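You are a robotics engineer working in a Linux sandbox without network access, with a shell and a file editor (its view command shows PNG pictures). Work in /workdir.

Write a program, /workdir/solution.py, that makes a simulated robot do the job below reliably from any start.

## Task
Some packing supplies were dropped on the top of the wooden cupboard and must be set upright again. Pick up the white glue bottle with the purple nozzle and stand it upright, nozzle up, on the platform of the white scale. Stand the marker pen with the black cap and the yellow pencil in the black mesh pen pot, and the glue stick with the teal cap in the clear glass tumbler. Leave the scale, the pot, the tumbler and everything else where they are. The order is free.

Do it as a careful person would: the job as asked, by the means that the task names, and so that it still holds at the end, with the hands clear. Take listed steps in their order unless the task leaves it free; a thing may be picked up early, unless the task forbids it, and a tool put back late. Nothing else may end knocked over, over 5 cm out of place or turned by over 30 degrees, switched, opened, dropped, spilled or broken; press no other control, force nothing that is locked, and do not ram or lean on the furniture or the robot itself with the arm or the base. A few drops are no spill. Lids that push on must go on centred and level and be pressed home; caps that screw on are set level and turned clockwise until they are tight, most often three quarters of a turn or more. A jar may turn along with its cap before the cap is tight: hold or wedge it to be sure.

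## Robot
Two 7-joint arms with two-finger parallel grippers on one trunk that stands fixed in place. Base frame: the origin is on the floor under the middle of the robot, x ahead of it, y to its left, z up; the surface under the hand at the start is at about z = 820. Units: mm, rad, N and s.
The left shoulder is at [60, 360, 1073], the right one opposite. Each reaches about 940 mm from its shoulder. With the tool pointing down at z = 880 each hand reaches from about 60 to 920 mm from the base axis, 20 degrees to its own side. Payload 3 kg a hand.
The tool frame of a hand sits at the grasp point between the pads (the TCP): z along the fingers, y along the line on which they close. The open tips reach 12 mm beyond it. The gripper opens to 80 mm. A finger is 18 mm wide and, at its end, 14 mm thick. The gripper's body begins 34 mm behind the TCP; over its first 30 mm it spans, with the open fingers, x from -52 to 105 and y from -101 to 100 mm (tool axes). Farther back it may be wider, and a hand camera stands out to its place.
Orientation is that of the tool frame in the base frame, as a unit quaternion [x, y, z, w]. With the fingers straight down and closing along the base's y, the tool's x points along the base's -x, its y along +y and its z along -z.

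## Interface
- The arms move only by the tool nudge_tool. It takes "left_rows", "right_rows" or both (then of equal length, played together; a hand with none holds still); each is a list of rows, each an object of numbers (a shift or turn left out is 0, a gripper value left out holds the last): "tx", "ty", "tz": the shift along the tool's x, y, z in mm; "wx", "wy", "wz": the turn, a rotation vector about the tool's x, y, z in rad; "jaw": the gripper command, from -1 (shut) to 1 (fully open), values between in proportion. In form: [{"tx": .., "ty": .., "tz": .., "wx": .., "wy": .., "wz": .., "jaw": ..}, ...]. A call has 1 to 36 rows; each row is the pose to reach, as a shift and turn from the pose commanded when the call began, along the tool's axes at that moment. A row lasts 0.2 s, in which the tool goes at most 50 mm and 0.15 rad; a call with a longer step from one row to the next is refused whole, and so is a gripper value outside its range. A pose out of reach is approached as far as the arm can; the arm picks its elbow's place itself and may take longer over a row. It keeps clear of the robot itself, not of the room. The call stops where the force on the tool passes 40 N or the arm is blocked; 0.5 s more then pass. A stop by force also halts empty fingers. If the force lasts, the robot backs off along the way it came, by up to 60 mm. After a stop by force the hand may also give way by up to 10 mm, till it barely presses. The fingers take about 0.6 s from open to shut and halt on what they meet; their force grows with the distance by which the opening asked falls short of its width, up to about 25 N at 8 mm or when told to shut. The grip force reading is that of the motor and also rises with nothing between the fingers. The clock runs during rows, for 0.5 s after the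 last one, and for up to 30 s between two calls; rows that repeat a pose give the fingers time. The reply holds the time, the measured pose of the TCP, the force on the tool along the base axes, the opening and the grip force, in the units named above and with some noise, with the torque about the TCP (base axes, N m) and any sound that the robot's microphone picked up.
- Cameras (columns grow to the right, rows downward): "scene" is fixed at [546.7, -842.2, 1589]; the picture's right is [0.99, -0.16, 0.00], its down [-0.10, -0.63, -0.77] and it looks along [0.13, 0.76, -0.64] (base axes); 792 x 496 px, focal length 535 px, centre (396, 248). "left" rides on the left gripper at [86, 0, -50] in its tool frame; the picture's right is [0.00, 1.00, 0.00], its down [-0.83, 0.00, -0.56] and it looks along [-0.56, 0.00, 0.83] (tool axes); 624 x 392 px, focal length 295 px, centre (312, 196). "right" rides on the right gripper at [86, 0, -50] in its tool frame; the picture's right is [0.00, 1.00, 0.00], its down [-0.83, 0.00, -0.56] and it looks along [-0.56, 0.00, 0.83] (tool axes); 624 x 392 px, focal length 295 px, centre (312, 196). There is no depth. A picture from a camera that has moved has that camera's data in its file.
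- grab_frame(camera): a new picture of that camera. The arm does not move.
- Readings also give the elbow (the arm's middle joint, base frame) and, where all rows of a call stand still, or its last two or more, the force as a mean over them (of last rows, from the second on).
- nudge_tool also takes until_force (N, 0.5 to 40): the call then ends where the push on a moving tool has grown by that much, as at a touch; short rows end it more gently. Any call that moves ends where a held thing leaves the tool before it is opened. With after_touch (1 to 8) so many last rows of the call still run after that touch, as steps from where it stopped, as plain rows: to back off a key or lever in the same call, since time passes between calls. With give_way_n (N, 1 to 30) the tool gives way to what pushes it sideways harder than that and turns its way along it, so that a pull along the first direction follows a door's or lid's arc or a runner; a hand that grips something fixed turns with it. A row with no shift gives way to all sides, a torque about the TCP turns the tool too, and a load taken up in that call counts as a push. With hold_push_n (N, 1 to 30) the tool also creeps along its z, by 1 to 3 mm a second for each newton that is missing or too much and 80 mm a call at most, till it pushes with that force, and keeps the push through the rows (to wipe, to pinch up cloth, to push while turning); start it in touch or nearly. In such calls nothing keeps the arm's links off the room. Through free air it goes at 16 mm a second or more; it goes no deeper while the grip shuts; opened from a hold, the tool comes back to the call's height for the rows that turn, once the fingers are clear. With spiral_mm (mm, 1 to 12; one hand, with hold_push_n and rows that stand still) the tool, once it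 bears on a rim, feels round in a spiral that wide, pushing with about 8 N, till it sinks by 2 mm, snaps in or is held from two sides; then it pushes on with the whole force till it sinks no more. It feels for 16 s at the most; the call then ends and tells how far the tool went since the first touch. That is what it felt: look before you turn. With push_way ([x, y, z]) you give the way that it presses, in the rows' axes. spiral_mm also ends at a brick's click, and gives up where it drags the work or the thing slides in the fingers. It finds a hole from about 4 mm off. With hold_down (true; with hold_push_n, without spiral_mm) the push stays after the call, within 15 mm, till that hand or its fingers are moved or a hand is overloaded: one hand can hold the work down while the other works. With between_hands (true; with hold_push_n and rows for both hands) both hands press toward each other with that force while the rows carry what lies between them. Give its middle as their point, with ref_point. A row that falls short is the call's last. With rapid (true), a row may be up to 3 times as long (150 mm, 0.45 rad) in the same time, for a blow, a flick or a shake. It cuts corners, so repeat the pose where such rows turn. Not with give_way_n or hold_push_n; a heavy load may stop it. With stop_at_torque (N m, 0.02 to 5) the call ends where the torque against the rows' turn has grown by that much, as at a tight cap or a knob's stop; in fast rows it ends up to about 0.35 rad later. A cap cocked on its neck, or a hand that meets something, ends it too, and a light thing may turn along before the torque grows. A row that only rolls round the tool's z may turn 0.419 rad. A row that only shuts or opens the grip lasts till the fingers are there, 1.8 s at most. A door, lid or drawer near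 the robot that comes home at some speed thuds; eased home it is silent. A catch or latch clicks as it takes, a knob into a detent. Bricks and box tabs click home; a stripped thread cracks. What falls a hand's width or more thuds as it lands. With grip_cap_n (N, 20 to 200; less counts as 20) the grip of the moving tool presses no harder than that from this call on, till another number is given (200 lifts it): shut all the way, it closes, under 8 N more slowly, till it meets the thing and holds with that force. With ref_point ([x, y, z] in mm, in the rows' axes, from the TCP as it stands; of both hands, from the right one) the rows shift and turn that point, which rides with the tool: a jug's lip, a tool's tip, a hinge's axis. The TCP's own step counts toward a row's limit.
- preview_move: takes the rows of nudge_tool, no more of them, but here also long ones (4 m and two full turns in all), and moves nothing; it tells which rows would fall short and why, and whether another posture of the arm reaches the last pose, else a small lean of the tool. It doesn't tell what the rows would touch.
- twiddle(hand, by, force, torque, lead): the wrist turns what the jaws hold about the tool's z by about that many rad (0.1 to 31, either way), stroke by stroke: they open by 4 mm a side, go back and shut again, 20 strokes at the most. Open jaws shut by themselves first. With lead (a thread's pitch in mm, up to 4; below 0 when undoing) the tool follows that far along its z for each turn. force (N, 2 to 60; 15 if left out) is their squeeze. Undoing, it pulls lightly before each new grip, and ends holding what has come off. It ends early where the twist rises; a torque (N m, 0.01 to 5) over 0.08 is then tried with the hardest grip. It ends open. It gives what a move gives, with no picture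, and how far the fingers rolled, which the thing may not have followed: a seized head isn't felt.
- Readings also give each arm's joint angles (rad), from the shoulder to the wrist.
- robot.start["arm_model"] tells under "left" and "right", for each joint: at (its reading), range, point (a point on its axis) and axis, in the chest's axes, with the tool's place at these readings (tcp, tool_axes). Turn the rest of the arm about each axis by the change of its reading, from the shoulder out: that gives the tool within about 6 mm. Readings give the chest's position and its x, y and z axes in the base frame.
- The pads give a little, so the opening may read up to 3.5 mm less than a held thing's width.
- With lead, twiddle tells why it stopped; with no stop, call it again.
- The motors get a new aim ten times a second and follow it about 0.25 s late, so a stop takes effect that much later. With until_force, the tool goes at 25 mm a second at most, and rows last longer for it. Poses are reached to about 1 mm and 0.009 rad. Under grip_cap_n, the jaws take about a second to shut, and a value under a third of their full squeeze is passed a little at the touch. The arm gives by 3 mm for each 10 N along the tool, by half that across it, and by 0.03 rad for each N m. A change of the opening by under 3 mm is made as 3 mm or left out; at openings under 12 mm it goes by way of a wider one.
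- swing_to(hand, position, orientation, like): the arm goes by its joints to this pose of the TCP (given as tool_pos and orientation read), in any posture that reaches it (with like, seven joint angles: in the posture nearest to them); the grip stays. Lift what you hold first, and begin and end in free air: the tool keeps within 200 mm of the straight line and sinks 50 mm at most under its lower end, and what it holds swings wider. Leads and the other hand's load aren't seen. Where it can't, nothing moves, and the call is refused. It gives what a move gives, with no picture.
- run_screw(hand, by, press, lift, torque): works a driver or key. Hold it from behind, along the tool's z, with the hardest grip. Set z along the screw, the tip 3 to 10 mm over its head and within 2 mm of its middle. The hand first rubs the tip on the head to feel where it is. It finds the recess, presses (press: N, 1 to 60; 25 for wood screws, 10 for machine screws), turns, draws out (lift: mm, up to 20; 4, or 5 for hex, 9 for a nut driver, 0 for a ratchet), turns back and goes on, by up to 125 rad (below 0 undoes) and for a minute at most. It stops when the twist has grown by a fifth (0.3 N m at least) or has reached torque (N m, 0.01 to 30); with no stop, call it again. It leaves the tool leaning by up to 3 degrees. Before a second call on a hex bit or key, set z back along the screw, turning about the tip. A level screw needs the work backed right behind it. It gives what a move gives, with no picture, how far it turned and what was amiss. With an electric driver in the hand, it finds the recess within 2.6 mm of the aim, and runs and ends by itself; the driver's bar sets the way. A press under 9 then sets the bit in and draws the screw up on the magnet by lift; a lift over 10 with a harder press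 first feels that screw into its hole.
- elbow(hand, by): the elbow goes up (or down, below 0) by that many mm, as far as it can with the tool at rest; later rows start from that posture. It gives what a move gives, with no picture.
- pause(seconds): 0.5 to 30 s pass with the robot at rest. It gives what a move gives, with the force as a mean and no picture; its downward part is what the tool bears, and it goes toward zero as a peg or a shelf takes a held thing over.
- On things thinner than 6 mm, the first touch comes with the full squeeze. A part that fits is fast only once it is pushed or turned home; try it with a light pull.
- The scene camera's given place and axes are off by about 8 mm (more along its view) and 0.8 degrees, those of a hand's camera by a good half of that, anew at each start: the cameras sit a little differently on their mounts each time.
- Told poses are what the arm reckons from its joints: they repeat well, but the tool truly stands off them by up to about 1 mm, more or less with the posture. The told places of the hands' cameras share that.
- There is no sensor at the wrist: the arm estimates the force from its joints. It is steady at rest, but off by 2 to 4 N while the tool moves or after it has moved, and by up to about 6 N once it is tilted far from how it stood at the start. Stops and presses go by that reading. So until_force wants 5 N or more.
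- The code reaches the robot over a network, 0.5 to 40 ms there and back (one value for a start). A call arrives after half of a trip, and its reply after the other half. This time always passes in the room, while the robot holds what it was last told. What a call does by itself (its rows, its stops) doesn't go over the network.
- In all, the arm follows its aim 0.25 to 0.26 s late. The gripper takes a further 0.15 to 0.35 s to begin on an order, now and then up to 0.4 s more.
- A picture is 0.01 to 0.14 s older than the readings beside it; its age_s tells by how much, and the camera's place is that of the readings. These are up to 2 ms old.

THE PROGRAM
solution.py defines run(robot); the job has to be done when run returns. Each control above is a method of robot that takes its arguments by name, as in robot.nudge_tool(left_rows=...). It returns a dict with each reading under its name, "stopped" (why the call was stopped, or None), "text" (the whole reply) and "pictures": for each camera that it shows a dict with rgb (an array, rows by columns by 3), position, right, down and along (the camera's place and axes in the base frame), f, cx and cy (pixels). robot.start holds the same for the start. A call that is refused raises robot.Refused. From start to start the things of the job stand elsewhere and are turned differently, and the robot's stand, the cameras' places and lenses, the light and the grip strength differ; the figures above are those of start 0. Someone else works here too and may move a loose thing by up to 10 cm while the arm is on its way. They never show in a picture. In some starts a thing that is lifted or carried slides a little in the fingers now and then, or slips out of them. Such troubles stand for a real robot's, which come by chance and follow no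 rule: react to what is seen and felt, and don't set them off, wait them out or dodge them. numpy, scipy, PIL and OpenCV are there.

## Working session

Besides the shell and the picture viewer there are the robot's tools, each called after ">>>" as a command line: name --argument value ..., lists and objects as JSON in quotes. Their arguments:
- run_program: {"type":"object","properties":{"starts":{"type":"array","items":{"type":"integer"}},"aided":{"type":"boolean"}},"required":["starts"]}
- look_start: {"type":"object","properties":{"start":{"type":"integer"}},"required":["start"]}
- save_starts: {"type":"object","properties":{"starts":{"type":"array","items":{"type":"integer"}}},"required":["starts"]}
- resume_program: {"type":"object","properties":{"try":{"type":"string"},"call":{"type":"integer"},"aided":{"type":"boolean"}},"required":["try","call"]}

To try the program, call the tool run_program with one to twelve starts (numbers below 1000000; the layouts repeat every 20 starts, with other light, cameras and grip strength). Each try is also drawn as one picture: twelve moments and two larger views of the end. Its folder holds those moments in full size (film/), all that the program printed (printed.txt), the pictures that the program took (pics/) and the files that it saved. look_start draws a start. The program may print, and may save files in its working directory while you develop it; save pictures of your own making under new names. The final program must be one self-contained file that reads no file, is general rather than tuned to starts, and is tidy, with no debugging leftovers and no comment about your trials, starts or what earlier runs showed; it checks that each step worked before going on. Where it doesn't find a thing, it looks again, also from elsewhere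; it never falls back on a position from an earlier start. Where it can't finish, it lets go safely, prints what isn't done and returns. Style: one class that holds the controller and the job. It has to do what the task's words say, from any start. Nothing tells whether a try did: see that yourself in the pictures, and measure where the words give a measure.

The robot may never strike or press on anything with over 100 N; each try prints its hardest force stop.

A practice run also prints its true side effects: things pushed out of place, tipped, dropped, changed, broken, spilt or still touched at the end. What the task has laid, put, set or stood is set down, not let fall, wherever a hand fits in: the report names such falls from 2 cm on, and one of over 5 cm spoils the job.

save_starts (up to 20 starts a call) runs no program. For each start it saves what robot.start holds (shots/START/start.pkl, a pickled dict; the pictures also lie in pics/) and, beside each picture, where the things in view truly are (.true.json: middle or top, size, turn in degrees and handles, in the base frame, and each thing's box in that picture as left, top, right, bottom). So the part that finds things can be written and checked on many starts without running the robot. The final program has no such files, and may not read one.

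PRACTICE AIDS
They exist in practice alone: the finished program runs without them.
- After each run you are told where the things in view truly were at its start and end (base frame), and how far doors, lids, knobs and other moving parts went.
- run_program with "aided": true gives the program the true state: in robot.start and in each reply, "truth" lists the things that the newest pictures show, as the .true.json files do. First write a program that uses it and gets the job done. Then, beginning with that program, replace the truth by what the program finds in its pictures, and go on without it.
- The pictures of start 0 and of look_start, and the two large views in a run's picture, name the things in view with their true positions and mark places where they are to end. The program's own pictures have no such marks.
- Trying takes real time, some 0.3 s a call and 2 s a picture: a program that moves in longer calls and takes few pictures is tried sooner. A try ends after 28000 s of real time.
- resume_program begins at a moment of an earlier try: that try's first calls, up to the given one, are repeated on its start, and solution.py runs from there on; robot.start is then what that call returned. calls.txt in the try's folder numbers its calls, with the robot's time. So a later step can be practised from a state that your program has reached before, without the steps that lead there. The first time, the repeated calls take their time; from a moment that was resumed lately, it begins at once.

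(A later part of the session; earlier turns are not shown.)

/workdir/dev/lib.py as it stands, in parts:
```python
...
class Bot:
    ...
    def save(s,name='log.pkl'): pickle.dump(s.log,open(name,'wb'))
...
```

>>> run_program --starts '[320,331,332,333,334,335,336,337,338,339,340,341]'

```text
start 320: the program ran to its end; ended at 742 s after 426 calls; force stops 0; side effects: none; picture: runs/035_start320/film.png
truly, at the start (base frame, mm): craft glue bottle middle [706.0, -343.0, 841.0], turned 11.0 degrees; kitchen scale pan top [714.0, 250.0, 838.0], turned -90.0 degrees; glue stick middle [795.0, 545.0, 868.0], turned 78.0 degrees; tumbler middle [779.0, -358.0, 866.0], turned -104.0 degrees; pencil middle [717.0, -10.0, 824.0], turned 0.0 degrees; pen pot middle [852.0, -245.0, 869.0], turned 160.0 degrees; marker pen middle [780.0, 466.0, 829.0], turned 178.0 degrees; lid middle [876.0, -510.0, 1030.0], turned 0.0 degrees; kitchen scale tare button middle [610.0, 195.0, 839.0], slid to -0.0 (shut 0.0, open 2.0); dispatch card middle [626.0, -140.0, 821.0], turned -85.0 degrees; ball of twine middle [719.0, -524.0, 855.0], turned 0.0 degrees; kitchen scale middle [696.0, 250.0, 829.0], turned -90.0 degrees
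truly, at the end (base frame, mm): craft glue bottle middle [713.0, 251.0, 925.0], turned -59.0 degrees; kitchen scale pan top [714.0, 250.0, 838.0], turned -90.0 degrees; glue stick middle [779.0, -358.0, 880.0], turned -102.0 degrees; tumbler middle [779.0, -358.0, 866.0], turned -104.0 degrees; pencil middle [861.0, -258.0, 895.0], turned 149.0 degrees; pen pot middle [852.0, -245.0, 869.0], turned 160.0 degrees; marker pen middle [859.0, -244.0, 885.0], turned -33.0 degrees; ball of twine middle [719.0, -524.0, 855.0], turned 0.0 degrees; desk fan vanes middle [801.0, 720.0, 1085.0], turned to 0.0 degrees (shut 0.0, open 180.0); lid middle [876.0, -510.0, 1030.0], turned 0.0 degrees; kitchen scale tare button middle [610.0, 195.0, 839.0], slid to -0.0 (shut 0.0, open 2.0)
truly, parts that move: kitchen scale tare button slides from 0 (shut) to 2 (open) mm: -0 at the start, -0 to -0 on the way, -0 at the end; desk fan vanes turns from 0 (shut) to 180 (open) degrees: 0 at the start, 0 to 0 on the way, 0 at the end; desk fan speed dial turns from 0 (shut) to 120 (open) degrees: 0 at the start, 0 to 0 on the way, 0 at the end; top packing cupboard drawer slides from 0 (shut) to 348 (open) mm: 0 at the start, 0 to 0 on the way, 0 at the end; right packing cupboard door turns from 0 (shut) to 108 (open) degrees: 0 at the start, 0 to 0 on the way, 0 at the end
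Trouble with the marker: the marker slipped out of the fingers.
Trouble with the pencil: the pencil slipped out of the fingers.

start 331: the program ran to its end; ended at 676 s after 366 calls; force stops 0; side effects: none; picture: runs/035_start331/film.png
truly, at the start (base frame, mm): craft glue bottle middle [720.0, -292.0, 895.0], turned 5.0 degrees; kitchen scale pan top [714.0, 350.0, 838.0], turned -90.0 degrees; glue stick middle [793.0, 493.0, 868.0], turned -103.0 degrees; tumbler middle [714.0, -218.0, 866.0], turned 130.0 degrees; pencil middle [717.0, 90.0, 824.0], turned 0.0 degrees; pen pot middle [838.0, -226.0, 869.0], turned -107.0 degrees; marker pen middle [549.0, 442.0, 829.0], turned -90.0 degrees; lid middle [876.0, -410.0, 1030.0], turned 0.0 degrees; kitchen scale tare button middle [610.0, 295.0, 839.0], slid to -0.0 (shut 0.0, open 2.0); ball of twine middle [719.0, -424.0, 855.0], turned 0.0 degrees; water bottle middle [876.0, -410.0, 926.0], turned 0.0 degrees; kitchen scale middle [696.0, 350.0, 829.0], turned -90.0 degrees; dispatch card middle [616.0, 120.0, 821.0], turned -90.0 degrees; rubber stamp middle [776.0, 150.0, 859.0], turned -90.0 degrees; dispatch card middle [626.0, -40.0, 821.0], turned -85.0 degrees
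truly, at the end (base frame, mm): craft glue bottle middle [711.0, 350.0, 925.0], turned -17.0 degrees; kitchen scale pan top [714.0, 350.0, 838.0], turned -90.0 degrees; glue stick middle [713.0, -216.0, 880.0], turned -107.0 degrees; tumbler middle [714.0, -218.0, 866.0], turned 130.0 degrees; pencil middle [843.0, -211.0, 895.0], turned -130.0 degrees; pen pot middle [838.0, -226.0, 869.0], turned -107.0 degrees; marker pen middle [853.0, -218.0, 890.0], turned 38.0 degrees; kitchen scale tare button middle [610.0, 295.0, 839.0], slid to -0.0 (shut 0.0, open 2.0); ball of twine middle [719.0, -424.0, 855.0], turned 0.0 degrees; kitchen scale middle [696.0, 350.0, 829.0], turned -90.0 degrees; lid middle [876.0, -410.0, 1030.0], turned 0.0 degrees
truly, parts that move: kitchen scale tare button slides from 0 (shut) to 2 (open) mm: -0 at the start, -0 to -0 on the way, -0 at the end; desk fan speed dial turns from 0 (shut) to 120 (open) degrees: 0 at the start, 0 to 0 on the way, 0 at the end; desk fan vanes turns from 0 (shut) to 180 (open) degrees: 0 at the start, 0 to 0 on the way, 0 at the end; top packing cupboard drawer slides from 0 (shut) to 348 (open) mm: 0 at the start, 0 to 0 on the way, 0 at the end
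Trouble with the glue stick: the glue stick slipped out of the fingers.
Trouble with the pencil: the pencil slipped out of the fingers.
Trouble with the pencil: the pencil slipped out of the fingers.

start 332: the program ran to its end; ended at 474 s after 255 calls; force stops 0; side effects: none; picture: runs/035_start332/film.png
truly, at the start (base frame, mm): craft glue bottle middle [734.0, -424.0, 906.0], turned -9.0 degrees; kitchen scale pan top [714.0, 250.0, 838.0], turned -90.0 degrees; glue stick middle [666.0, 460.0, 868.0], turned -99.0 degrees; tumbler middle [727.0, -361.0, 866.0], turned 134.0 degrees; pencil middle [717.0, -10.0, 824.0], turned 0.0 degrees; pen pot middle [865.0, -187.0, 869.0], turned 76.0 degrees; marker pen middle [562.0, 471.0, 829.0], turned -105.0 degrees; kitchen scale tare button middle [610.0, 195.0, 839.0], slid to -0.0 (shut 0.0, open 2.0); kitchen scale middle [696.0, 250.0, 829.0], turned -90.0 degrees; dispatch card middle [626.0, -140.0, 821.0], turned -85.0 degrees; dispatch card middle [616.0, 20.0, 821.0], turned -90.0 degrees; lid middle [876.0, -510.0, 1030.0], turned 0.0 degrees
truly, at the end (base frame, mm): craft glue bottle middle [713.0, 251.0, 925.0], turned 2.0 degrees; kitchen scale pan top [714.0, 250.0, 838.0], turned -90.0 degrees; glue stick middle [726.0, -361.0, 880.0], turned -146.0 degrees; tumbler middle [726.0, -360.0, 866.0], turned 133.0 degrees; pencil middle [858.0, -169.0, 897.0], turned -108.0 degrees; pen pot middle [865.0, -187.0, 869.0], turned 76.0 degrees; marker pen middle [871.0, -173.0, 890.0], turned 72.0 degrees; ball of twine middle [719.0, -524.0, 855.0], turned 0.0 degrees; desk fan vanes middle [801.0, 720.0, 1085.0], turned to 0.0 degrees (shut 0.0, open 180.0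); lid middle [876.0, -510.0, 1030.0], turned 0.0 degrees; kitchen scale tare button middle [610.0, 195.0, 839.0], slid to -0.0 (shut 0.0, open 2.0)
truly, parts that move: kitchen scale tare button slides from 0 (shut) to 2 (open) mm: -0 at the start, -0 to -0 on the way, -0 at the end; desk fan vanes turns from 0 (shut) to 180 (open) degrees: 0 at the start, 0 to 0 on the way, 0 at the end; desk fan speed dial turns from 0 (shut) to 120 (open) degrees: 0 at the start, 0 to 0 on the way, 0 at the end; left packing cupboard door turns from 0 (shut) to 108 (open) degrees: 0 at the start, 0 to 0 on the way, 0 at the end

start 333: the program ran to its end; ended at 580 s after 311 calls; force stops 0; side effects: none; picture: runs/035_start333/film.png
truly, at the start (base frame, mm): craft glue bottle middle [716.0, -456.0, 841.0], turned 10.0 degrees; kitchen scale pan top [714.0, 150.0, 838.0], turned -90.0 degrees; glue stick middle [582.0, 446.0, 868.0], turned -73.0 degrees; tumbler middle [767.0, -402.0, 866.0], turned -112.0 degrees; pencil middle [717.0, -110.0, 824.0], turned 0.0 degrees; pen pot middle [940.0, -332.0, 869.0], turned -40.0 degrees; marker pen middle [612.0, 387.0, 829.0], turned -164.0 degrees; dispatch card middle [626.0, -240.0, 821.0], turned -85.0 degrees; kitchen scale tare button middle [610.0, 95.0, 839.0], slid to -0.0 (shut 0.0, open 2.0); dispatch card middle [616.0, -80.0, 821.0], turned -90.0 degrees; kitchen scale middle [696.0, 150.0, 829.0], turned -90.0 degrees; ink pad middle [826.0, -170.0, 828.0], turned -90.0 degrees; rubber stamp middle [776.0, -50.0, 859.0], turned -90.0 degrees
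truly, at the end (base frame, mm): craft glue bottle middle [714.0, 152.0, 925.0], turned -92.0 degrees; kitchen scale pan top [714.0, 150.0, 838.0], turned -90.0 degrees; glue stick middle [767.0, -403.0, 880.0], turned -98.0 degrees; tumbler middle [767.0, -402.0, 866.0], turned -112.0 degrees; pencil middle [948.0, -348.0, 896.0], turned 151.0 degrees; pen pot middle [940.0, -332.0, 869.0], turned -40.0 degrees; marker pen middle [956.0, -340.0, 890.0], turned -22.0 degrees; desk fan vanes middle [801.0, 620.0, 1085.0], turned to 0.0 degrees (shut 0.0, open 180.0); ball of twine middle [719.0, -624.0, 855.0], turned 0.0 degrees; lid middle [876.0, -610.0, 1030.0], turned 0.0 degrees; dispatch card middle [626.0, -240.0, 821.0], turned -85.0 degrees; desk fan speed dial middle [773.0, 613.0, 867.0], turned to 0.0 degrees (shut 0.0, open 120.0)
truly, parts that move: kitchen scale tare button slides from 0 (shut) to 2 (open) mm: -0 at the start, -0 to -0 on the way, -0 at the end; desk fan vanes turns from 0 (shut) to 180 (open) degrees: 0 at the start, 0 to 0 on the way, 0 at the end; desk fan speed dial turns from 0 (shut) to 120 (open) degrees: 0 at the start, 0 to 0 on the way, 0 at the end; top packing cupboard drawer slides from 0 (shut) to 348 (open) mm: 0 at the start, 0 to 0 on the way, 0 at the end

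start 334: the program ran to its end; ended at 576 s after 321 calls; force stops 0; side effects: none; picture: runs/035_start334/film.png
truly, at the start (base frame, mm): craft glue bottle middle [718.0, -359.0, 841.0], turned 2.0 degrees; kitchen scale pan top [714.0, 250.0, 838.0], turned -90.0 degrees; glue stick middle [966.0, 374.0, 868.0], turned 57.0 degrees; tumbler middle [789.0, -321.0, 866.0], turned -15.0 degrees; pencil middle [717.0, -10.0, 824.0], turned 0.0 degrees; pen pot middle [820.0, -192.0, 869.0], turned 64.0 degrees; marker pen middle [620.0, 507.0, 829.0], turned 142.0 degrees; kitchen scale tare button middle [610.0, 195.0, 839.0], slid to -0.0 (shut 0.0, open 2.0); kitchen scale middle [696.0, 250.0, 829.0], turned -90.0 degrees; lid middle [876.0, -510.0, 1030.0], turned 0.0 degrees; dispatch card middle [626.0, -140.0, 821.0], turned -85.0 degrees; ball of twine middle [719.0, -524.0, 855.0], turned 0.0 degrees
truly, at the end (base frame, mm): craft glue bottle middle [714.0, 254.0, 925.0], turned -80.0 degrees; kitchen scale pan top [714.0, 250.0, 838.0], turned -90.0 degrees; glue stick middle [788.0, -323.0, 880.0], turned -16.0 degrees; tumbler middle [789.0, -321.0, 866.0], turned -15.0 degrees; pencil middle [830.0, -205.0, 895.0], turned 147.0 degrees; pen pot middle [820.0, -192.0, 869.0], turned 64.0 degrees; marker pen middle [834.0, -184.0, 890.0], turned 33.0 degrees; ball of twine middle [719.0, -524.0, 855.0], turned 0.0 degrees; desk fan vanes middle [801.0, 720.0, 1085.0], turned to 0.0 degrees (shut 0.0, open 180.0); lid middle [876.0, -510.0, 1030.0], turned 0.0 degrees; kitchen scale tare button middle [610.0, 195.0, 839.0], slid to -0.0 (shut 0.0, open 2.0)
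truly, parts that move: kitchen scale tare button slides from 0 (shut) to 2 (open) mm: -0 at the start, -0 to -0 on the way, -0 at the end; desk fan vanes turns from 0 (shut) to 180 (open) degrees: 0 at the start, 0 to 0 on the way, 0 at the end; desk fan speed dial turns from 0 (shut) to 120 (open) degrees: 0 at the start, 0 to 0 on the way, 0 at the end; left packing cupboard door turns from 0 (shut) to 108 (open) degrees: 0 at the start, 0 to 0 on the way, 0 at the end; top packing cupboard drawer slides from 0 (shut) to 348 (open) mm: 0 at the start, 0 to 0 on the way, 0 at the end

start 335: the program ran to its end; ended at 547 s after 291 calls; force stops 0; side effects: none; picture: runs/035_start335/film.png
truly, at the start (base frame, mm): craft glue bottle middle [718.0, -459.0, 841.0], turned 2.0 degrees; kitchen scale pan top [714.0, 150.0, 838.0], turned -90.0 degrees; glue stick middle [844.0, 225.0, 868.0], turned -97.0 degrees; tumbler middle [777.0, -417.0, 866.0], turned -79.0 degrees; pencil middle [717.0, -110.0, 824.0], turned 0.0 degrees; pen pot middle [939.0, -397.0, 869.0], turned -173.0 degrees; marker pen middle [608.0, 566.0, 829.0], turned -158.0 degrees; kitchen scale tare button middle [610.0, 95.0, 839.0], slid to -0.0 (shut 0.0, open 2.0); kitchen scale middle [696.0, 150.0, 829.0], turned -90.0 degrees
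truly, at the end (base frame, mm): craft glue bottle middle [712.0, 149.0, 925.0], turned -93.0 degrees; kitchen scale pan top [714.0, 150.0, 838.0], turned -90.0 degrees; glue stick middle [777.0, -417.0, 880.0], turned -169.0 degrees; tumbler middle [777.0, -417.0, 866.0], turned -79.0 degrees; pencil middle [948.0, -414.0, 896.0], turned 153.0 degrees; pen pot middle [939.0, -397.0, 869.0], turned -173.0 degrees; marker pen middle [956.0, -404.0, 890.0], turned -22.0 degrees; desk fan vanes middle [801.0, 620.0, 1085.0], turned to 0.0 degrees (shut 0.0, open 180.0); ball of twine middle [719.0, -624.0, 855.0], turned 0.0 degrees; lid middle [876.0, -610.0, 1030.0], turned 0.0 degrees; dispatch card middle [626.0, -240.0, 821.0], turned -85.0 degrees; desk fan speed dial middle [773.0, 613.0, 867.0], turned to 0.0 degrees (shut 0.0, open 120.0)
truly, parts that move: kitchen scale tare button slides from 0 (shut) to 2 (open) mm: -0 at the start, -0 to -0 on the way, -0 at the end; desk fan vanes turns from 0 (shut) to 180 (open) degrees: 0 at the start, 0 to 0 on the way, 0 at the end; desk fan speed dial turns from 0 (shut) to 120 (open) degrees: 0 at the start, 0 to 0 on the way, 0 at the end; left packing cupboard door turns from 0 (shut) to 108 (open) degrees: 0 at the start, 0 to 0 on the way, 0 at the end; top packing cupboard drawer slides from 0 (shut) to 348 (open) mm: 0 at the start, 0 to 0 on the way, 0 at the end

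start 336: the program ran to its end; ended at 650 s after 370 calls; force stops 0; side effects: none; picture: runs/035_start336/film.png
truly, at the start (base frame, mm): craft glue bottle middle [718.0, -559.0, 841.0], turned 2.0 degrees; kitchen scale pan top [714.0, 50.0, 838.0], turned -90.0 degrees; glue stick middle [965.0, 288.0, 868.0], turned -107.0 degrees; tumbler middle [627.0, -542.0, 866.0], turned 91.0 degrees; pencil middle [717.0, -210.0, 824.0], turned 0.0 degrees; pen pot middle [780.0, -475.0, 869.0], turned 73.0 degrees; marker pen middle [642.0, 348.0, 829.0], turned 65.0 degrees; dispatch card middle [626.0, -340.0, 821.0], turned -85.0 degrees; kitchen scale tare button middle [610.0, -5.0, 839.0], slid to -0.0 (shut 0.0, open 2.0); kitchen scale middle [696.0, 50.0, 829.0], turned -90.0 degrees
truly, at the end (base frame, mm): craft glue bottle middle [712.0, 50.0, 925.0], turned -112.0 degrees; kitchen scale pan top [714.0, 50.0, 838.0], turned -90.0 degrees; glue stick middle [626.0, -543.0, 880.0], turned 167.0 degrees; tumbler middle [627.0, -542.0, 866.0], turned 91.0 degrees; pencil middle [795.0, -468.0, 895.0], turned -135.0 degrees; pen pot middle [780.0, -475.0, 869.0], turned 74.0 degrees; marker pen middle [787.0, -460.0, 890.0], turned 64.0 degrees; desk fan vanes middle [801.0, 520.0, 1085.0], turned to 0.0 degrees (shut 0.0, open 180.0); dispatch card middle [626.0, -340.0, 821.0], turned -85.0 degrees; desk fan speed dial middle [773.0, 513.0, 867.0], turned to 0.0 degrees (shut 0.0, open 120.0); desk fan middle [841.0, 531.0, 1019.0], turned -75.0 degrees
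truly, parts that move: kitchen scale tare button slides from 0 (shut) to 2 (open) mm: -0 at the start, -0 to -0 on the way, -0 at the end; desk fan vanes turns from 0 (shut) to 180 (open) degrees: 0 at the start, 0 to 0 on the way, 0 at the end; desk fan speed dial turns from 0 (shut) to 120 (open) degrees: 0 at the start, 0 to 0 on the way, 0 at the end; top packing cupboard drawer slides from 0 (shut) to 348 (open) mm: 0 at the start, 0 to 0 on the way, 0 at the end

start 337: the program ran to its end; ended at 421 s after 235 calls; force stops 0; side effects: none; picture: runs/035_start337/film.png
truly, at the start (base frame, mm): craft glue bottle middle [718.0, -359.0, 841.0], turned 2.0 degrees; kitchen scale pan top [714.0, 250.0, 838.0], turned -90.0 degrees; glue stick middle [897.0, 284.0, 868.0], turned -34.0 degrees; tumbler middle [953.0, -340.0, 866.0], turned -135.0 degrees; pencil middle [717.0, -10.0, 824.0], turned 0.0 degrees; pen pot middle [633.0, -256.0, 869.0], turned 164.0 degrees; marker pen middle [658.0, 489.0, 829.0], turned 129.0 degrees; kitchen scale tare button middle [610.0, 195.0, 839.0], slid to -0.0 (shut 0.0, open 2.0); kitchen scale middle [696.0, 250.0, 829.0], turned -90.0 degrees; dispatch card middle [616.0, 20.0, 821.0], turned -90.0 degrees; rubber stamp middle [776.0, 50.0, 859.0], turned -90.0 degrees; dispatch card middle [626.0, -140.0, 821.0], turned -85.0 degrees
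truly, at the end (base frame, mm): craft glue bottle middle [715.0, 251.0, 925.0], turned -79.0 degrees; kitchen scale pan top [714.0, 250.0, 838.0], turned -90.0 degrees; glue stick middle [952.0, -341.0, 880.0], turned -67.0 degrees; tumbler middle [953.0, -340.0, 866.0], turned -135.0 degrees; pencil middle [628.0, -274.0, 896.0], turned 112.0 degrees; pen pot middle [633.0, -256.0, 869.0], turned 165.0 degrees; marker pen middle [638.0, -272.0, 890.0], turned -67.0 degrees; ball of twine middle [719.0, -524.0, 855.0], turned 0.0 degrees; desk fan vanes middle [801.0, 720.0, 1085.0], turned to 0.0 degrees (shut 0.0, open 180.0); lid middle [876.0, -510.0, 1030.0], turned 0.0 degrees; kitchen scale tare button middle [610.0, 195.0, 839.0], slid to -0.0 (shut 0.0, open 2.0)
truly, parts that move: kitchen scale tare button slides from 0 (shut) to 2 (open) mm: -0 at the start, -0 to -0 on the way, -0 at the end; desk fan vanes turns from 0 (shut) to 180 (open) degrees: 0 at the start, 0 to 0 on the way, 0 at the end; desk fan speed dial turns from 0 (shut) to 120 (open) degrees: 0 at the start, 0 to 0 on the way, 0 at the end; right packing cupboard door turns from 0 (shut) to 108 (open) degrees: 0 at the start, 0 to 0 on the way, 0 at the end; top packing cupboard drawer slides from 0 (shut) to 348 (open) mm: 0 at the start, 0 to 0 on the way, 0 at the end

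start 338: the program ran to its end; ended at 569 s after 312 calls; force stops 0; side effects: none; picture: runs/035_start338/film.png
truly, at the start (base frame, mm): craft glue bottle middle [718.0, -359.0, 841.0], turned 2.0 degrees; kitchen scale pan top [714.0, 250.0, 838.0], turned -90.0 degrees; glue stick middle [635.0, 545.0, 868.0], turned 39.0 degrees; tumbler middle [922.0, -388.0, 866.0], turned 125.0 degrees; pencil middle [717.0, -10.0, 824.0], turned 0.0 degrees; pen pot middle [883.0, -213.0, 869.0], turned -88.0 degrees; marker pen middle [655.0, 419.0, 829.0], turned -150.0 degrees; kitchen scale tare button middle [610.0, 195.0, 839.0], slid to -0.0 (shut 0.0, open 2.0); kitchen scale middle [696.0, 250.0, 829.0], turned -90.0 degrees; lid middle [876.0, -510.0, 1030.0], turned 0.0 degrees; dispatch card middle [626.0, -140.0, 821.0], turned -85.0 degrees; dispatch card middle [616.0, 20.0, 821.0], turned -90.0 degrees; ball of twine middle [719.0, -524.0, 855.0], turned 0.0 degrees; rubber stamp middle [776.0, 50.0, 859.0], turned -90.0 degrees
truly, at the end (base frame, mm): craft glue bottle middle [713.0, 252.0, 925.0], turned -80.0 degrees; kitchen scale pan top [714.0, 250.0, 838.0], turned -90.0 degrees; glue stick middle [921.0, -388.0, 880.0], turned -25.0 degrees; tumbler middle [922.0, -388.0, 866.0], turned 126.0 degrees; pencil middle [891.0, -197.0, 896.0], turned -154.0 degrees; pen pot middle [883.0, -213.0, 869.0], turned -88.0 degrees; marker pen middle [882.0, -216.0, 892.0], turned 81.0 degrees; ball of twine middle [719.0, -524.0, 855.0], turned 0.0 degrees; desk fan vanes middle [801.0, 720.0, 1085.0], turned to 0.0 degrees (shut 0.0, open 180.0); lid middle [876.0, -510.0, 1030.0], turned 0.0 degrees; kitchen scale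 tare button middle [610.0, 195.0, 839.0], slid to -0.0 (shut 0.0, open 2.0)
truly, parts that move: kitchen scale tare button slides from 0 (shut) to 2 (open) mm: -0 at the start, -0 to -0 on the way, -0 at the end; desk fan vanes turns from 0 (shut) to 180 (open) degrees: 0 at the start, 0 to 0 on the way, 0 at the end; desk fan speed dial turns from 0 (shut) to 120 (open) degrees: 0 at the start, 0 to 0 on the way, 0 at the end; top packing cupboard drawer slides from 0 (shut) to 348 (open) mm: 0 at the start, 0 to 0 on the way, 0 at the end; right packing cupboard door turns from 0 (shut) to 108 (open) degrees: 0 at the start, 0 to 0 on the way, 0 at the end

start 339: the program ran to its end; ended at 559 s after 310 calls; force stops 0; side effects: none; picture: runs/035_start339/film.png
truly, at the start (base frame, mm): craft glue bottle middle [840.0, -356.0, 841.0], turned -17.0 degrees; kitchen scale pan top [814.0, 250.0, 838.0], turned -90.0 degrees; glue stick middle [662.0, 453.0, 868.0], turned -74.0 degrees; tumbler middle [773.0, -307.0, 866.0], turned -77.0 degrees; pencil middle [817.0, -10.0, 824.0], turned 0.0 degrees; pen pot middle [920.0, -253.0, 869.0], turned 93.0 degrees; marker pen middle [768.0, 454.0, 829.0], turned 77.0 degrees; kitchen scale tare button middle [710.0, 195.0, 839.0], slid to -0.0 (shut 0.0, open 2.0); dispatch card middle [726.0, -140.0, 821.0], turned -85.0 degrees; kitchen scale middle [796.0, 250.0, 829.0], turned -90.0 degrees
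truly, at the end (base frame, mm): craft glue bottle middle [810.0, 250.0, 925.0], turned -42.0 degrees; kitchen scale pan top [814.0, 250.0, 838.0], turned -90.0 degrees; glue stick middle [773.0, -308.0, 880.0], turned 131.0 degrees; tumbler middle [773.0, -307.0, 866.0], turned -77.0 degrees; pencil middle [928.0, -268.0, 896.0], turned 147.0 degrees; pen pot middle [920.0, -253.0, 869.0], turned 93.0 degrees; marker pen middle [926.0, -254.0, 885.0], turned -33.0 degrees
truly, parts that move: kitchen scale tare button slides from 0 (shut) to 2 (open) mm: -0 at the start, -0 to -0 on the way, -0 at the end; desk fan vanes turns from 0 (shut) to 180 (open) degrees: 0 at the start, 0 to 0 on the way, 0 at the end; desk fan speed dial turns from 0 (shut) to 120 (open) degrees: 0 at the start, 0 to 0 on the way, 0 at the end; top packing cupboard drawer slides from 0 (shut) to 348 (open) mm: 0 at the start, 0 to 0 on the way, 0 at the end; right packing cupboard door turns from 0 (shut) to 108 (open) degrees: 0 at the start, 0 to 0 on the way, 0 at the end

start 340: the program ran to its end; ended at 561 s after 312 calls; force stops 0; side effects: none; picture: runs/035_start340/film.png
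truly, at the start (base frame, mm): craft glue bottle middle [706.0, -343.0, 841.0], turned 11.0 degrees; kitchen scale pan top [714.0, 250.0, 838.0], turned -90.0 degrees; glue stick middle [795.0, 545.0, 868.0], turned 78.0 degrees; tumbler middle [779.0, -358.0, 866.0], turned -104.0 degrees; pencil middle [717.0, -10.0, 824.0], turned 0.0 degrees; pen pot middle [852.0, -245.0, 869.0], turned 160.0 degrees; marker pen middle [780.0, 466.0, 829.0], turned 178.0 degrees; kitchen scale tare button middle [610.0, 195.0, 839.0], slid to -0.0 (shut 0.0, open 2.0); dispatch card middle [626.0, -140.0, 821.0], turned -85.0 degrees; kitchen scale middle [696.0, 250.0, 829.0], turned -90.0 degrees; dispatch card middle [616.0, 20.0, 821.0], turned -90.0 degrees
truly, at the end (base frame, mm): craft glue bottle middle [713.0, 251.0, 925.0], turned -69.0 degrees; kitchen scale pan top [714.0, 250.0, 838.0], turned -90.0 degrees; glue stick middle [779.0, -358.0, 880.0], turned -86.0 degrees; tumbler middle [779.0, -358.0, 866.0], turned -104.0 degrees; pencil middle [863.0, -262.0, 897.0], turned 165.0 degrees; pen pot middle [852.0, -245.0, 869.0], turned 160.0 degrees; marker pen middle [868.0, -251.0, 890.0], turned -13.0 degrees; ball of twine middle [719.0, -524.0, 855.0], turned 0.0 degrees; desk fan vanes middle [801.0, 720.0, 1085.0], turned to 0.0 degrees (shut 0.0, open 180.0); lid middle [876.0, -510.0, 1030.0], turned 0.0 degrees; kitchen scale tare button middle [610.0, 195.0, 839.0], slid to -0.0 (shut 0.0, open 2.0)
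truly, parts that move: kitchen scale tare button slides from 0 (shut) to 2 (open) mm: -0 at the start, -0 to -0 on the way, -0 at the end; desk fan vanes turns from 0 (shut) to 180 (open) degrees: 0 at the start, 0 to 0 on the way, 0 at the end; desk fan speed dial turns from 0 (shut) to 120 (open) degrees: 0 at the start, 0 to 0 on the way, 0 at the end; top packing cupboard drawer slides from 0 (shut) to 348 (open) mm: 0 at the start, 0 to 0 on the way, 0 at the end; right packing cupboard door turns from 0 (shut) to 108 (open) degrees: 0 at the start, 0 to 0 on the way, 0 at the end

start 341: the program ran to its end; ended at 431 s after 240 calls; force stops 0; side effects: none; picture: runs/035_start341/film.png
truly, at the start (base frame, mm): craft glue bottle middle [744.0, -362.0, 841.0], turned -19.0 degrees; kitchen scale pan top [714.0, 250.0, 838.0], turned -90.0 degrees; glue stick middle [670.0, 480.0, 868.0], turned 87.0 degrees; tumbler middle [855.0, -294.0, 866.0], turned 74.0 degrees; pencil middle [717.0, -10.0, 824.0], turned 0.0 degrees; pen pot middle [693.0, -265.0, 869.0], turned -51.0 degrees; marker pen middle [573.0, 416.0, 829.0], turned 51.0 degrees; kitchen scale tare button middle [610.0, 195.0, 839.0], slid to -0.0 (shut 0.0, open 2.0); kitchen scale middle [696.0, 250.0, 829.0], turned -90.0 degrees; dispatch card middle [626.0, -140.0, 821.0], turned -85.0 degrees; dispatch card middle [616.0, 20.0, 821.0], turned -90.0 degrees; rubber stamp middle [776.0, 50.0, 859.0], turned -90.0 degrees
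truly, at the end (base frame, mm): craft glue bottle middle [715.0, 252.0, 925.0], turned -32.0 degrees; kitchen scale pan top [714.0, 250.0, 838.0], turned -90.0 degrees; glue stick middle [855.0, -294.0, 880.0], turned -48.0 degrees; tumbler middle [855.0, -294.0, 866.0], turned 74.0 degrees; pencil middle [682.0, -278.0, 903.0], turned 128.0 degrees; pen pot middle [693.0, -265.0, 869.0], turned -51.0 degrees; marker pen middle [693.0, -271.0, 885.0], turned -81.0 degrees; ball of twine middle [719.0, -524.0, 855.0], turned 0.0 degrees; lid middle [876.0, -510.0, 1030.0], turned 0.0 degrees; kitchen scale tare button middle [610.0, 195.0, 839.0], slid to -0.0 (shut 0.0, open 2.0)
truly, parts that move: kitchen scale tare button slides from 0 (shut) to 2 (open) mm: -0 at the start, -0 to -0 on the way, -0 at the end; desk fan vanes turns from 0 (shut) to 180 (open) degrees: 0 at the start, 0 to 0 on the way, 0 at the end; desk fan speed dial turns from 0 (shut) to 120 (open) degrees: 0 at the start, 0 to 0 on the way, 0 at the end; top packing cupboard drawer slides from 0 (shut) to 348 (open) mm: 0 at the start, 0 to 0 on the way, 0 at the end; right packing cupboard door turns from 0 (shut) to 108 (open) degrees: 0 at the start, 0 to 0 on the way, 0 at the end
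```

```bash
cd /workdir; cmp solution.py dev/bak/sol_035.py && echo "solution.py = sol_035"; python - <<'EOF'
from PIL import Image, ImageDraw
import glob
S=[320]+list(range(331,342))
sheet=Image.new('RGB',(4*480,3*300))
for i,s in enumerate(S):
    im=Image.open(sorted(glob.glob(f'runs/035_start{s}/film/11_*'))[0]).convert('RGB').resize((480,300),Image.LANCZOS)
    ImageDraw.Draw(im).text((4,4),str(s),fill='yellow'); sheet.paste(im,(i%4*480,i//4*300))
sheet.save('view/ends035.png')
P=[p for p in sorted(glob.glob('runs/035_start341/pics/*.png')) if 'scene' not in p][-6:]
sheet=Image.new('RGB',(3*624,2*392))
for i,p in enumerate(P): sheet.paste(Image.open(p).convert('RGB'),(i%3*624,i//3*392))
sheet.save('view/end341.png'); print([p[-13:] for p in P])
EOF
grep -c '^class ' solution.py; grep -cE 'open\(|pickle|truth|import os|import sys|np\.load|imread|imwrite|TODO|debug' solution.py; grep -l "Not done" runs/035_start*/printed.txt | wc -l
```

```text
solution.py = sol_035
['255_right.png', '258_right.png', '/263_left.png', '/266_left.png', '269_right.png', '272_right.png']
1
0
0
```

View /workdir/view/ends035.png

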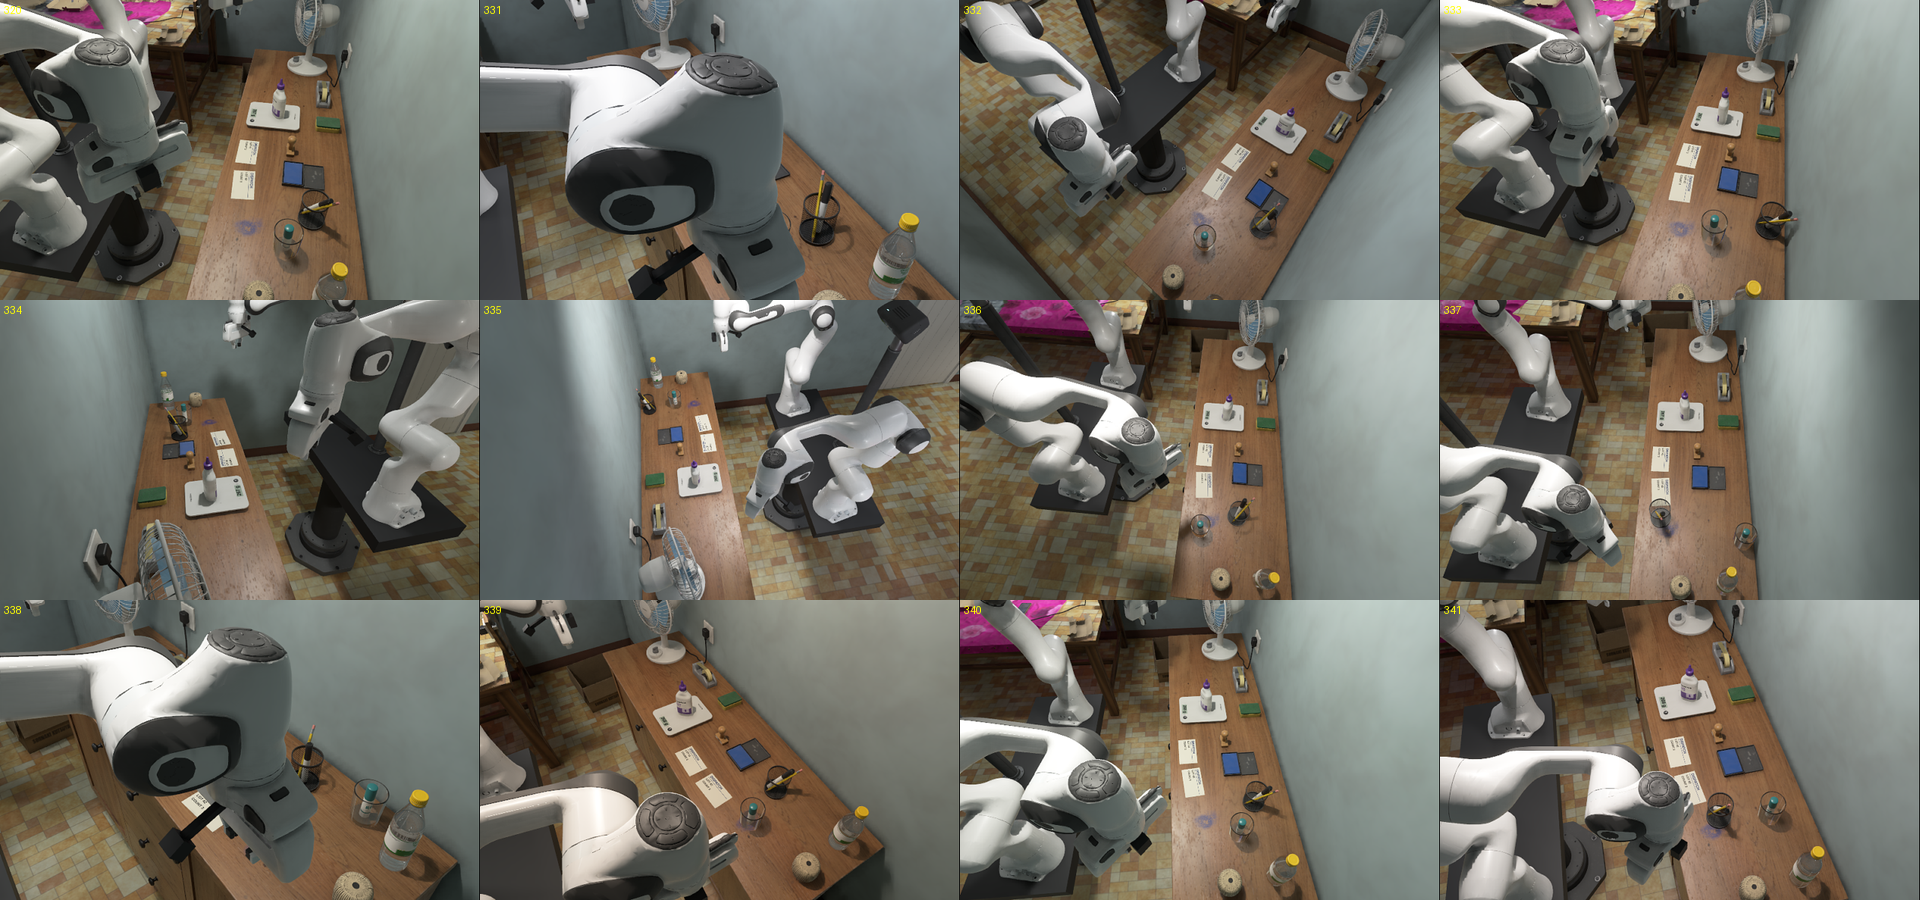

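View /workdir/view/end341.png

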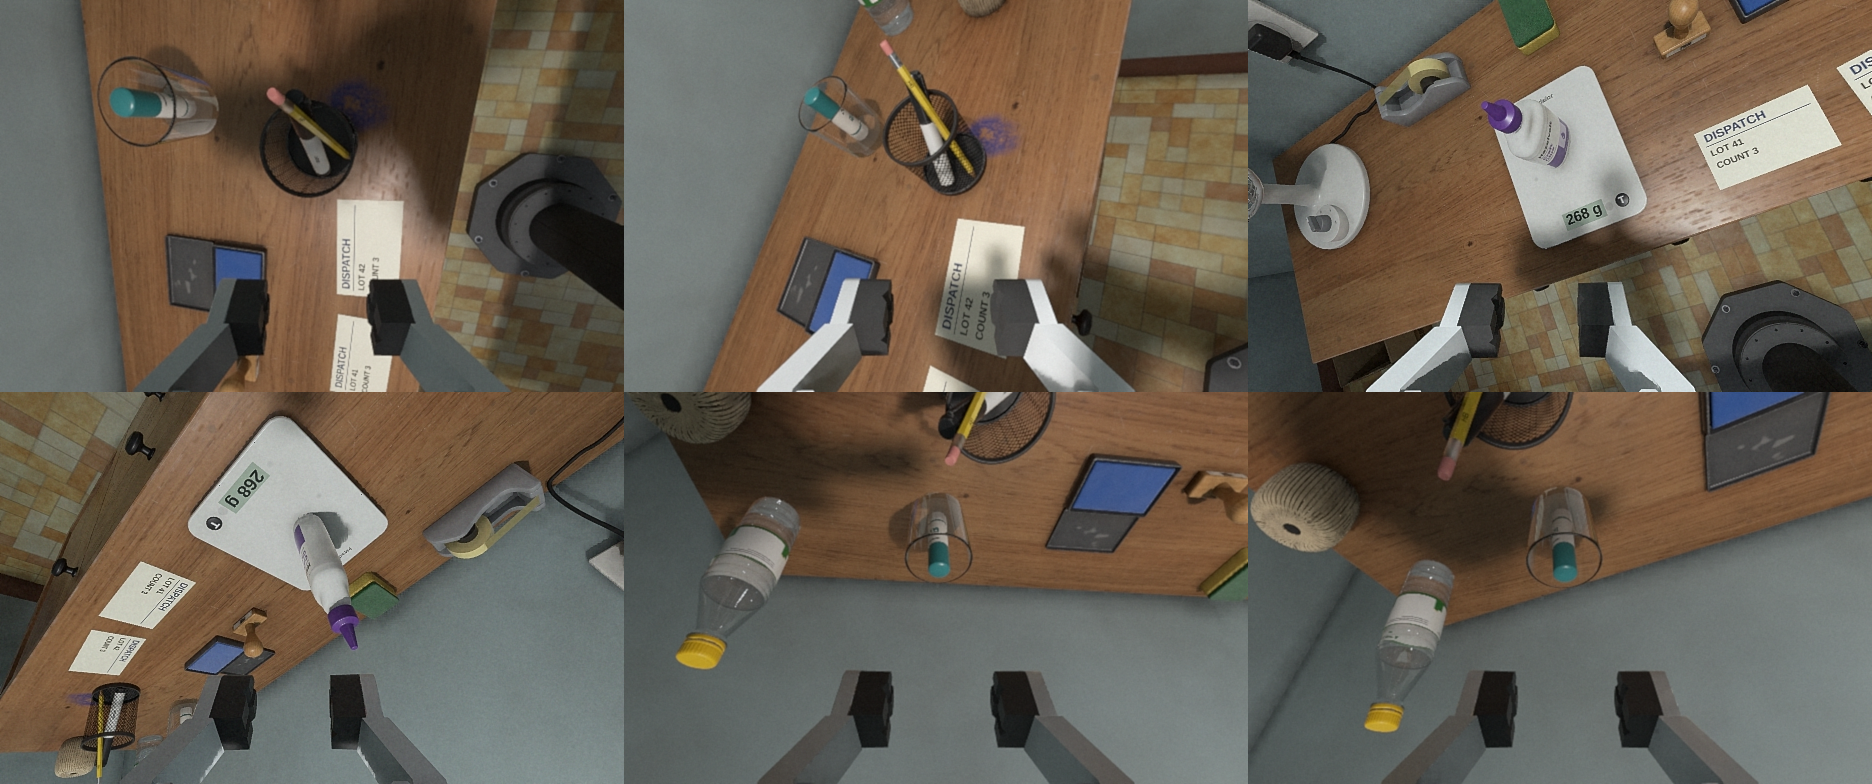

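```bash
cd /workdir && cmp solution.py dev/bak/sol_035.py && echo same && python3 -m py_compile solution.py && echo compiles && wc -l solution.py && grep -nE "^class |^def |^import |^from " solution.py && (grep -nE "open\(|pickle|np\.load|imread|imwrite|truth" solution.py || echo "no file access or truth")
```

```text
same
compiles
1980 solution.py
13:import math
14:from contextlib import suppress
15:from types import SimpleNamespace as Record
17:import cv2
18:import numpy as np
19:from scipy import ndimage
20:from scipy.sparse.csgraph import dijkstra
21:from scipy.spatial.distance import cdist
22:from scipy.spatial.transform import Rotation
98:def altered(record, **changes):
103:def unit(v):
108:def length(v):
112:def turn(rotvec):
116:def heading(azimuth, tilt=90.0):
122:def frame(place, z, x):
131:def shifted(pose, shift):
137:def pointing(place, spin=0.0, tilt=0.0, way=0.0):
143:def moved(pose, points):
148:def tilt_of(axis):
152:def askew(pose):
157:def combinations(*choices):
162:def ramp(value, low, high):
167:def make_shape(outline):
190:def half_width(shape, along, side=1):
195:def thing_gap(shape, pose, points):
204:def lowest(shape, pose):
210:def resting(shape, pose, z):
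217:def make_view(picture, hand):
227:def correct(view, error):
233:def project(view, points):
238:def rays(view, pixels):
242:def on_level(view, pixels, z):
248:def read(image, pixels, how=cv2.INTER_LINEAR):
252:def shown(view, pixels):
257:def share_shown(view, points):
261:def outline_mask(view, solids, grow=0):
271:def hiding(view, solids):
276:def level_grid(z, step, x=ROOM_X, y=ROOM_Y):
280:def draped(view, image, grid, how=cv2.INTER_LINEAR):
291:def covered(view, grid, slant=np.inf):
298:def nearness(view, grid):
303:def logarithm(view):
307:def tint(log):
311:def colour_cast(views, z):
318:def nearby_mean(value, weight, spread=1):
328:def classify(view, cast):
341:def tones_of(view, which):
347:def summit(before, peak, after):
352:def match_top(views, z, reach, step=1.25, half=13):
381:def calibrate(views, mounts, z):
415:def level_map(views, which, grid):
424:def slid(image, cells):
430:def peaks(score, count, apart):
440:def search(shape, views, z, x, y, leaning, step=3.0):
470:def edge_points(shape, pose, view):
495:def find_edges(shape, pose, view, reach, known):
528:def pencil_ends(pose, views):
538:def fit(shape, pose, views, freedom, known=False, reaches=REACHES):
565:def loose(shift=10.0, angle=0.2):
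570:def shows_depth(views, point):
577:def settle(shape, pose, views, z, known=False):
593:def fit_evenly(shape, pose, views, freedom, reaches=REACHES):
601:def fit_held(shape, pose, tool, views):
622:def rim_scores(views, cup, z, x, y, step=1.25):
640:def find_cup(name, views, z, x, y, poses):
653:def find_scale(views, z, x, y, step=2.5):
673:def floor_under(world, pose):
684:def on_pan(world, scale, spins):
690:def home_poses(world, name):
701:def guess_poses(world, name, views, x, y):
714:def in_a_wall(world, shape, pose):
722:def find(world, name, views, x, y):
747:def solid(name, pose):
757:def is_home(world, name, pose=None):
773:def find_top(views, z, step=2.0):
786:def agreement(views, z):
800:def find_flat(views, z):
806:def find_paper(views, z):
812:def nearby_median(value, sure):
819:def backdrop(view, world, flat):
841:def count_votes(views, world, flat):
852:def carve(free, taken, back):
866:def distances(cells):
896:def hand_balls(width):
902:def placed(pose, balls):
908:def link_balls(joints):
915:def skin(balls):
920:def make_arm(model, chest, camera):
929:def forward(arm, postures):
945:def jacobian(tools, points, axes):
949:def solve(arm, goals, postures, steps=30, relax=True):
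968:def strain(arm, postures):
978:def reach_cost(arm, tools):
984:def best_postures(world, hand, tools):
998:def clearance(world, balls, touching=False):
1025:def clearance_at(world, poses, balls, touching=False):
1031:def tightness(gap):
1036:def without(world, name):
1040:def front_limit(world, carrying, ends):
1045:def swing_is_safe(world, arm, start, end, load, carrying):
1057:def exposure(world, starts, ends):
1065:def route(world, hand, goal, load, carrying, spread, stride):
1111:def hidden_share(world, places, targets):
1118:def vantages(world, hand, places, costs, target, load):
1137:def gaps_to_hand(shape, pose, widths):
1143:def make_grasps(shape, holds, slants):
1157:def skewed_grasps(name):
1172:def rolled(shape, pose):
1180:def thing_balls(shape):
1188:def way_free(world, name, pose):
1196:def along_way(poses, ways):
1202:def rate_strokes(world, hand, name, options, rise):
1241:def lever(things, tools):
1247:def lifted(name, option):
1260:def handicap(world, name, things, tools, taking):
1271:def options_for(world, hand, name, groups, grasps, rise=None, bias=0.0, tries=3, most=350):
1305:def corrected(world, name, option):
1315:def way_up(world, name, option, load):
1331:def goal_poses(world, name):
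1347:def spare_poses(world, name, shunned=()):
1378:def cheapest(name, options, count=40):
1384:def takings(world, hand, name):
1396:def moves_aside(world, name, takes, spare, bias):
1406:def plan_move(world, name):
1427:def plan_clearing(world, name):
1447:class Job:
1979:def run(robot):
no file access or truth
```

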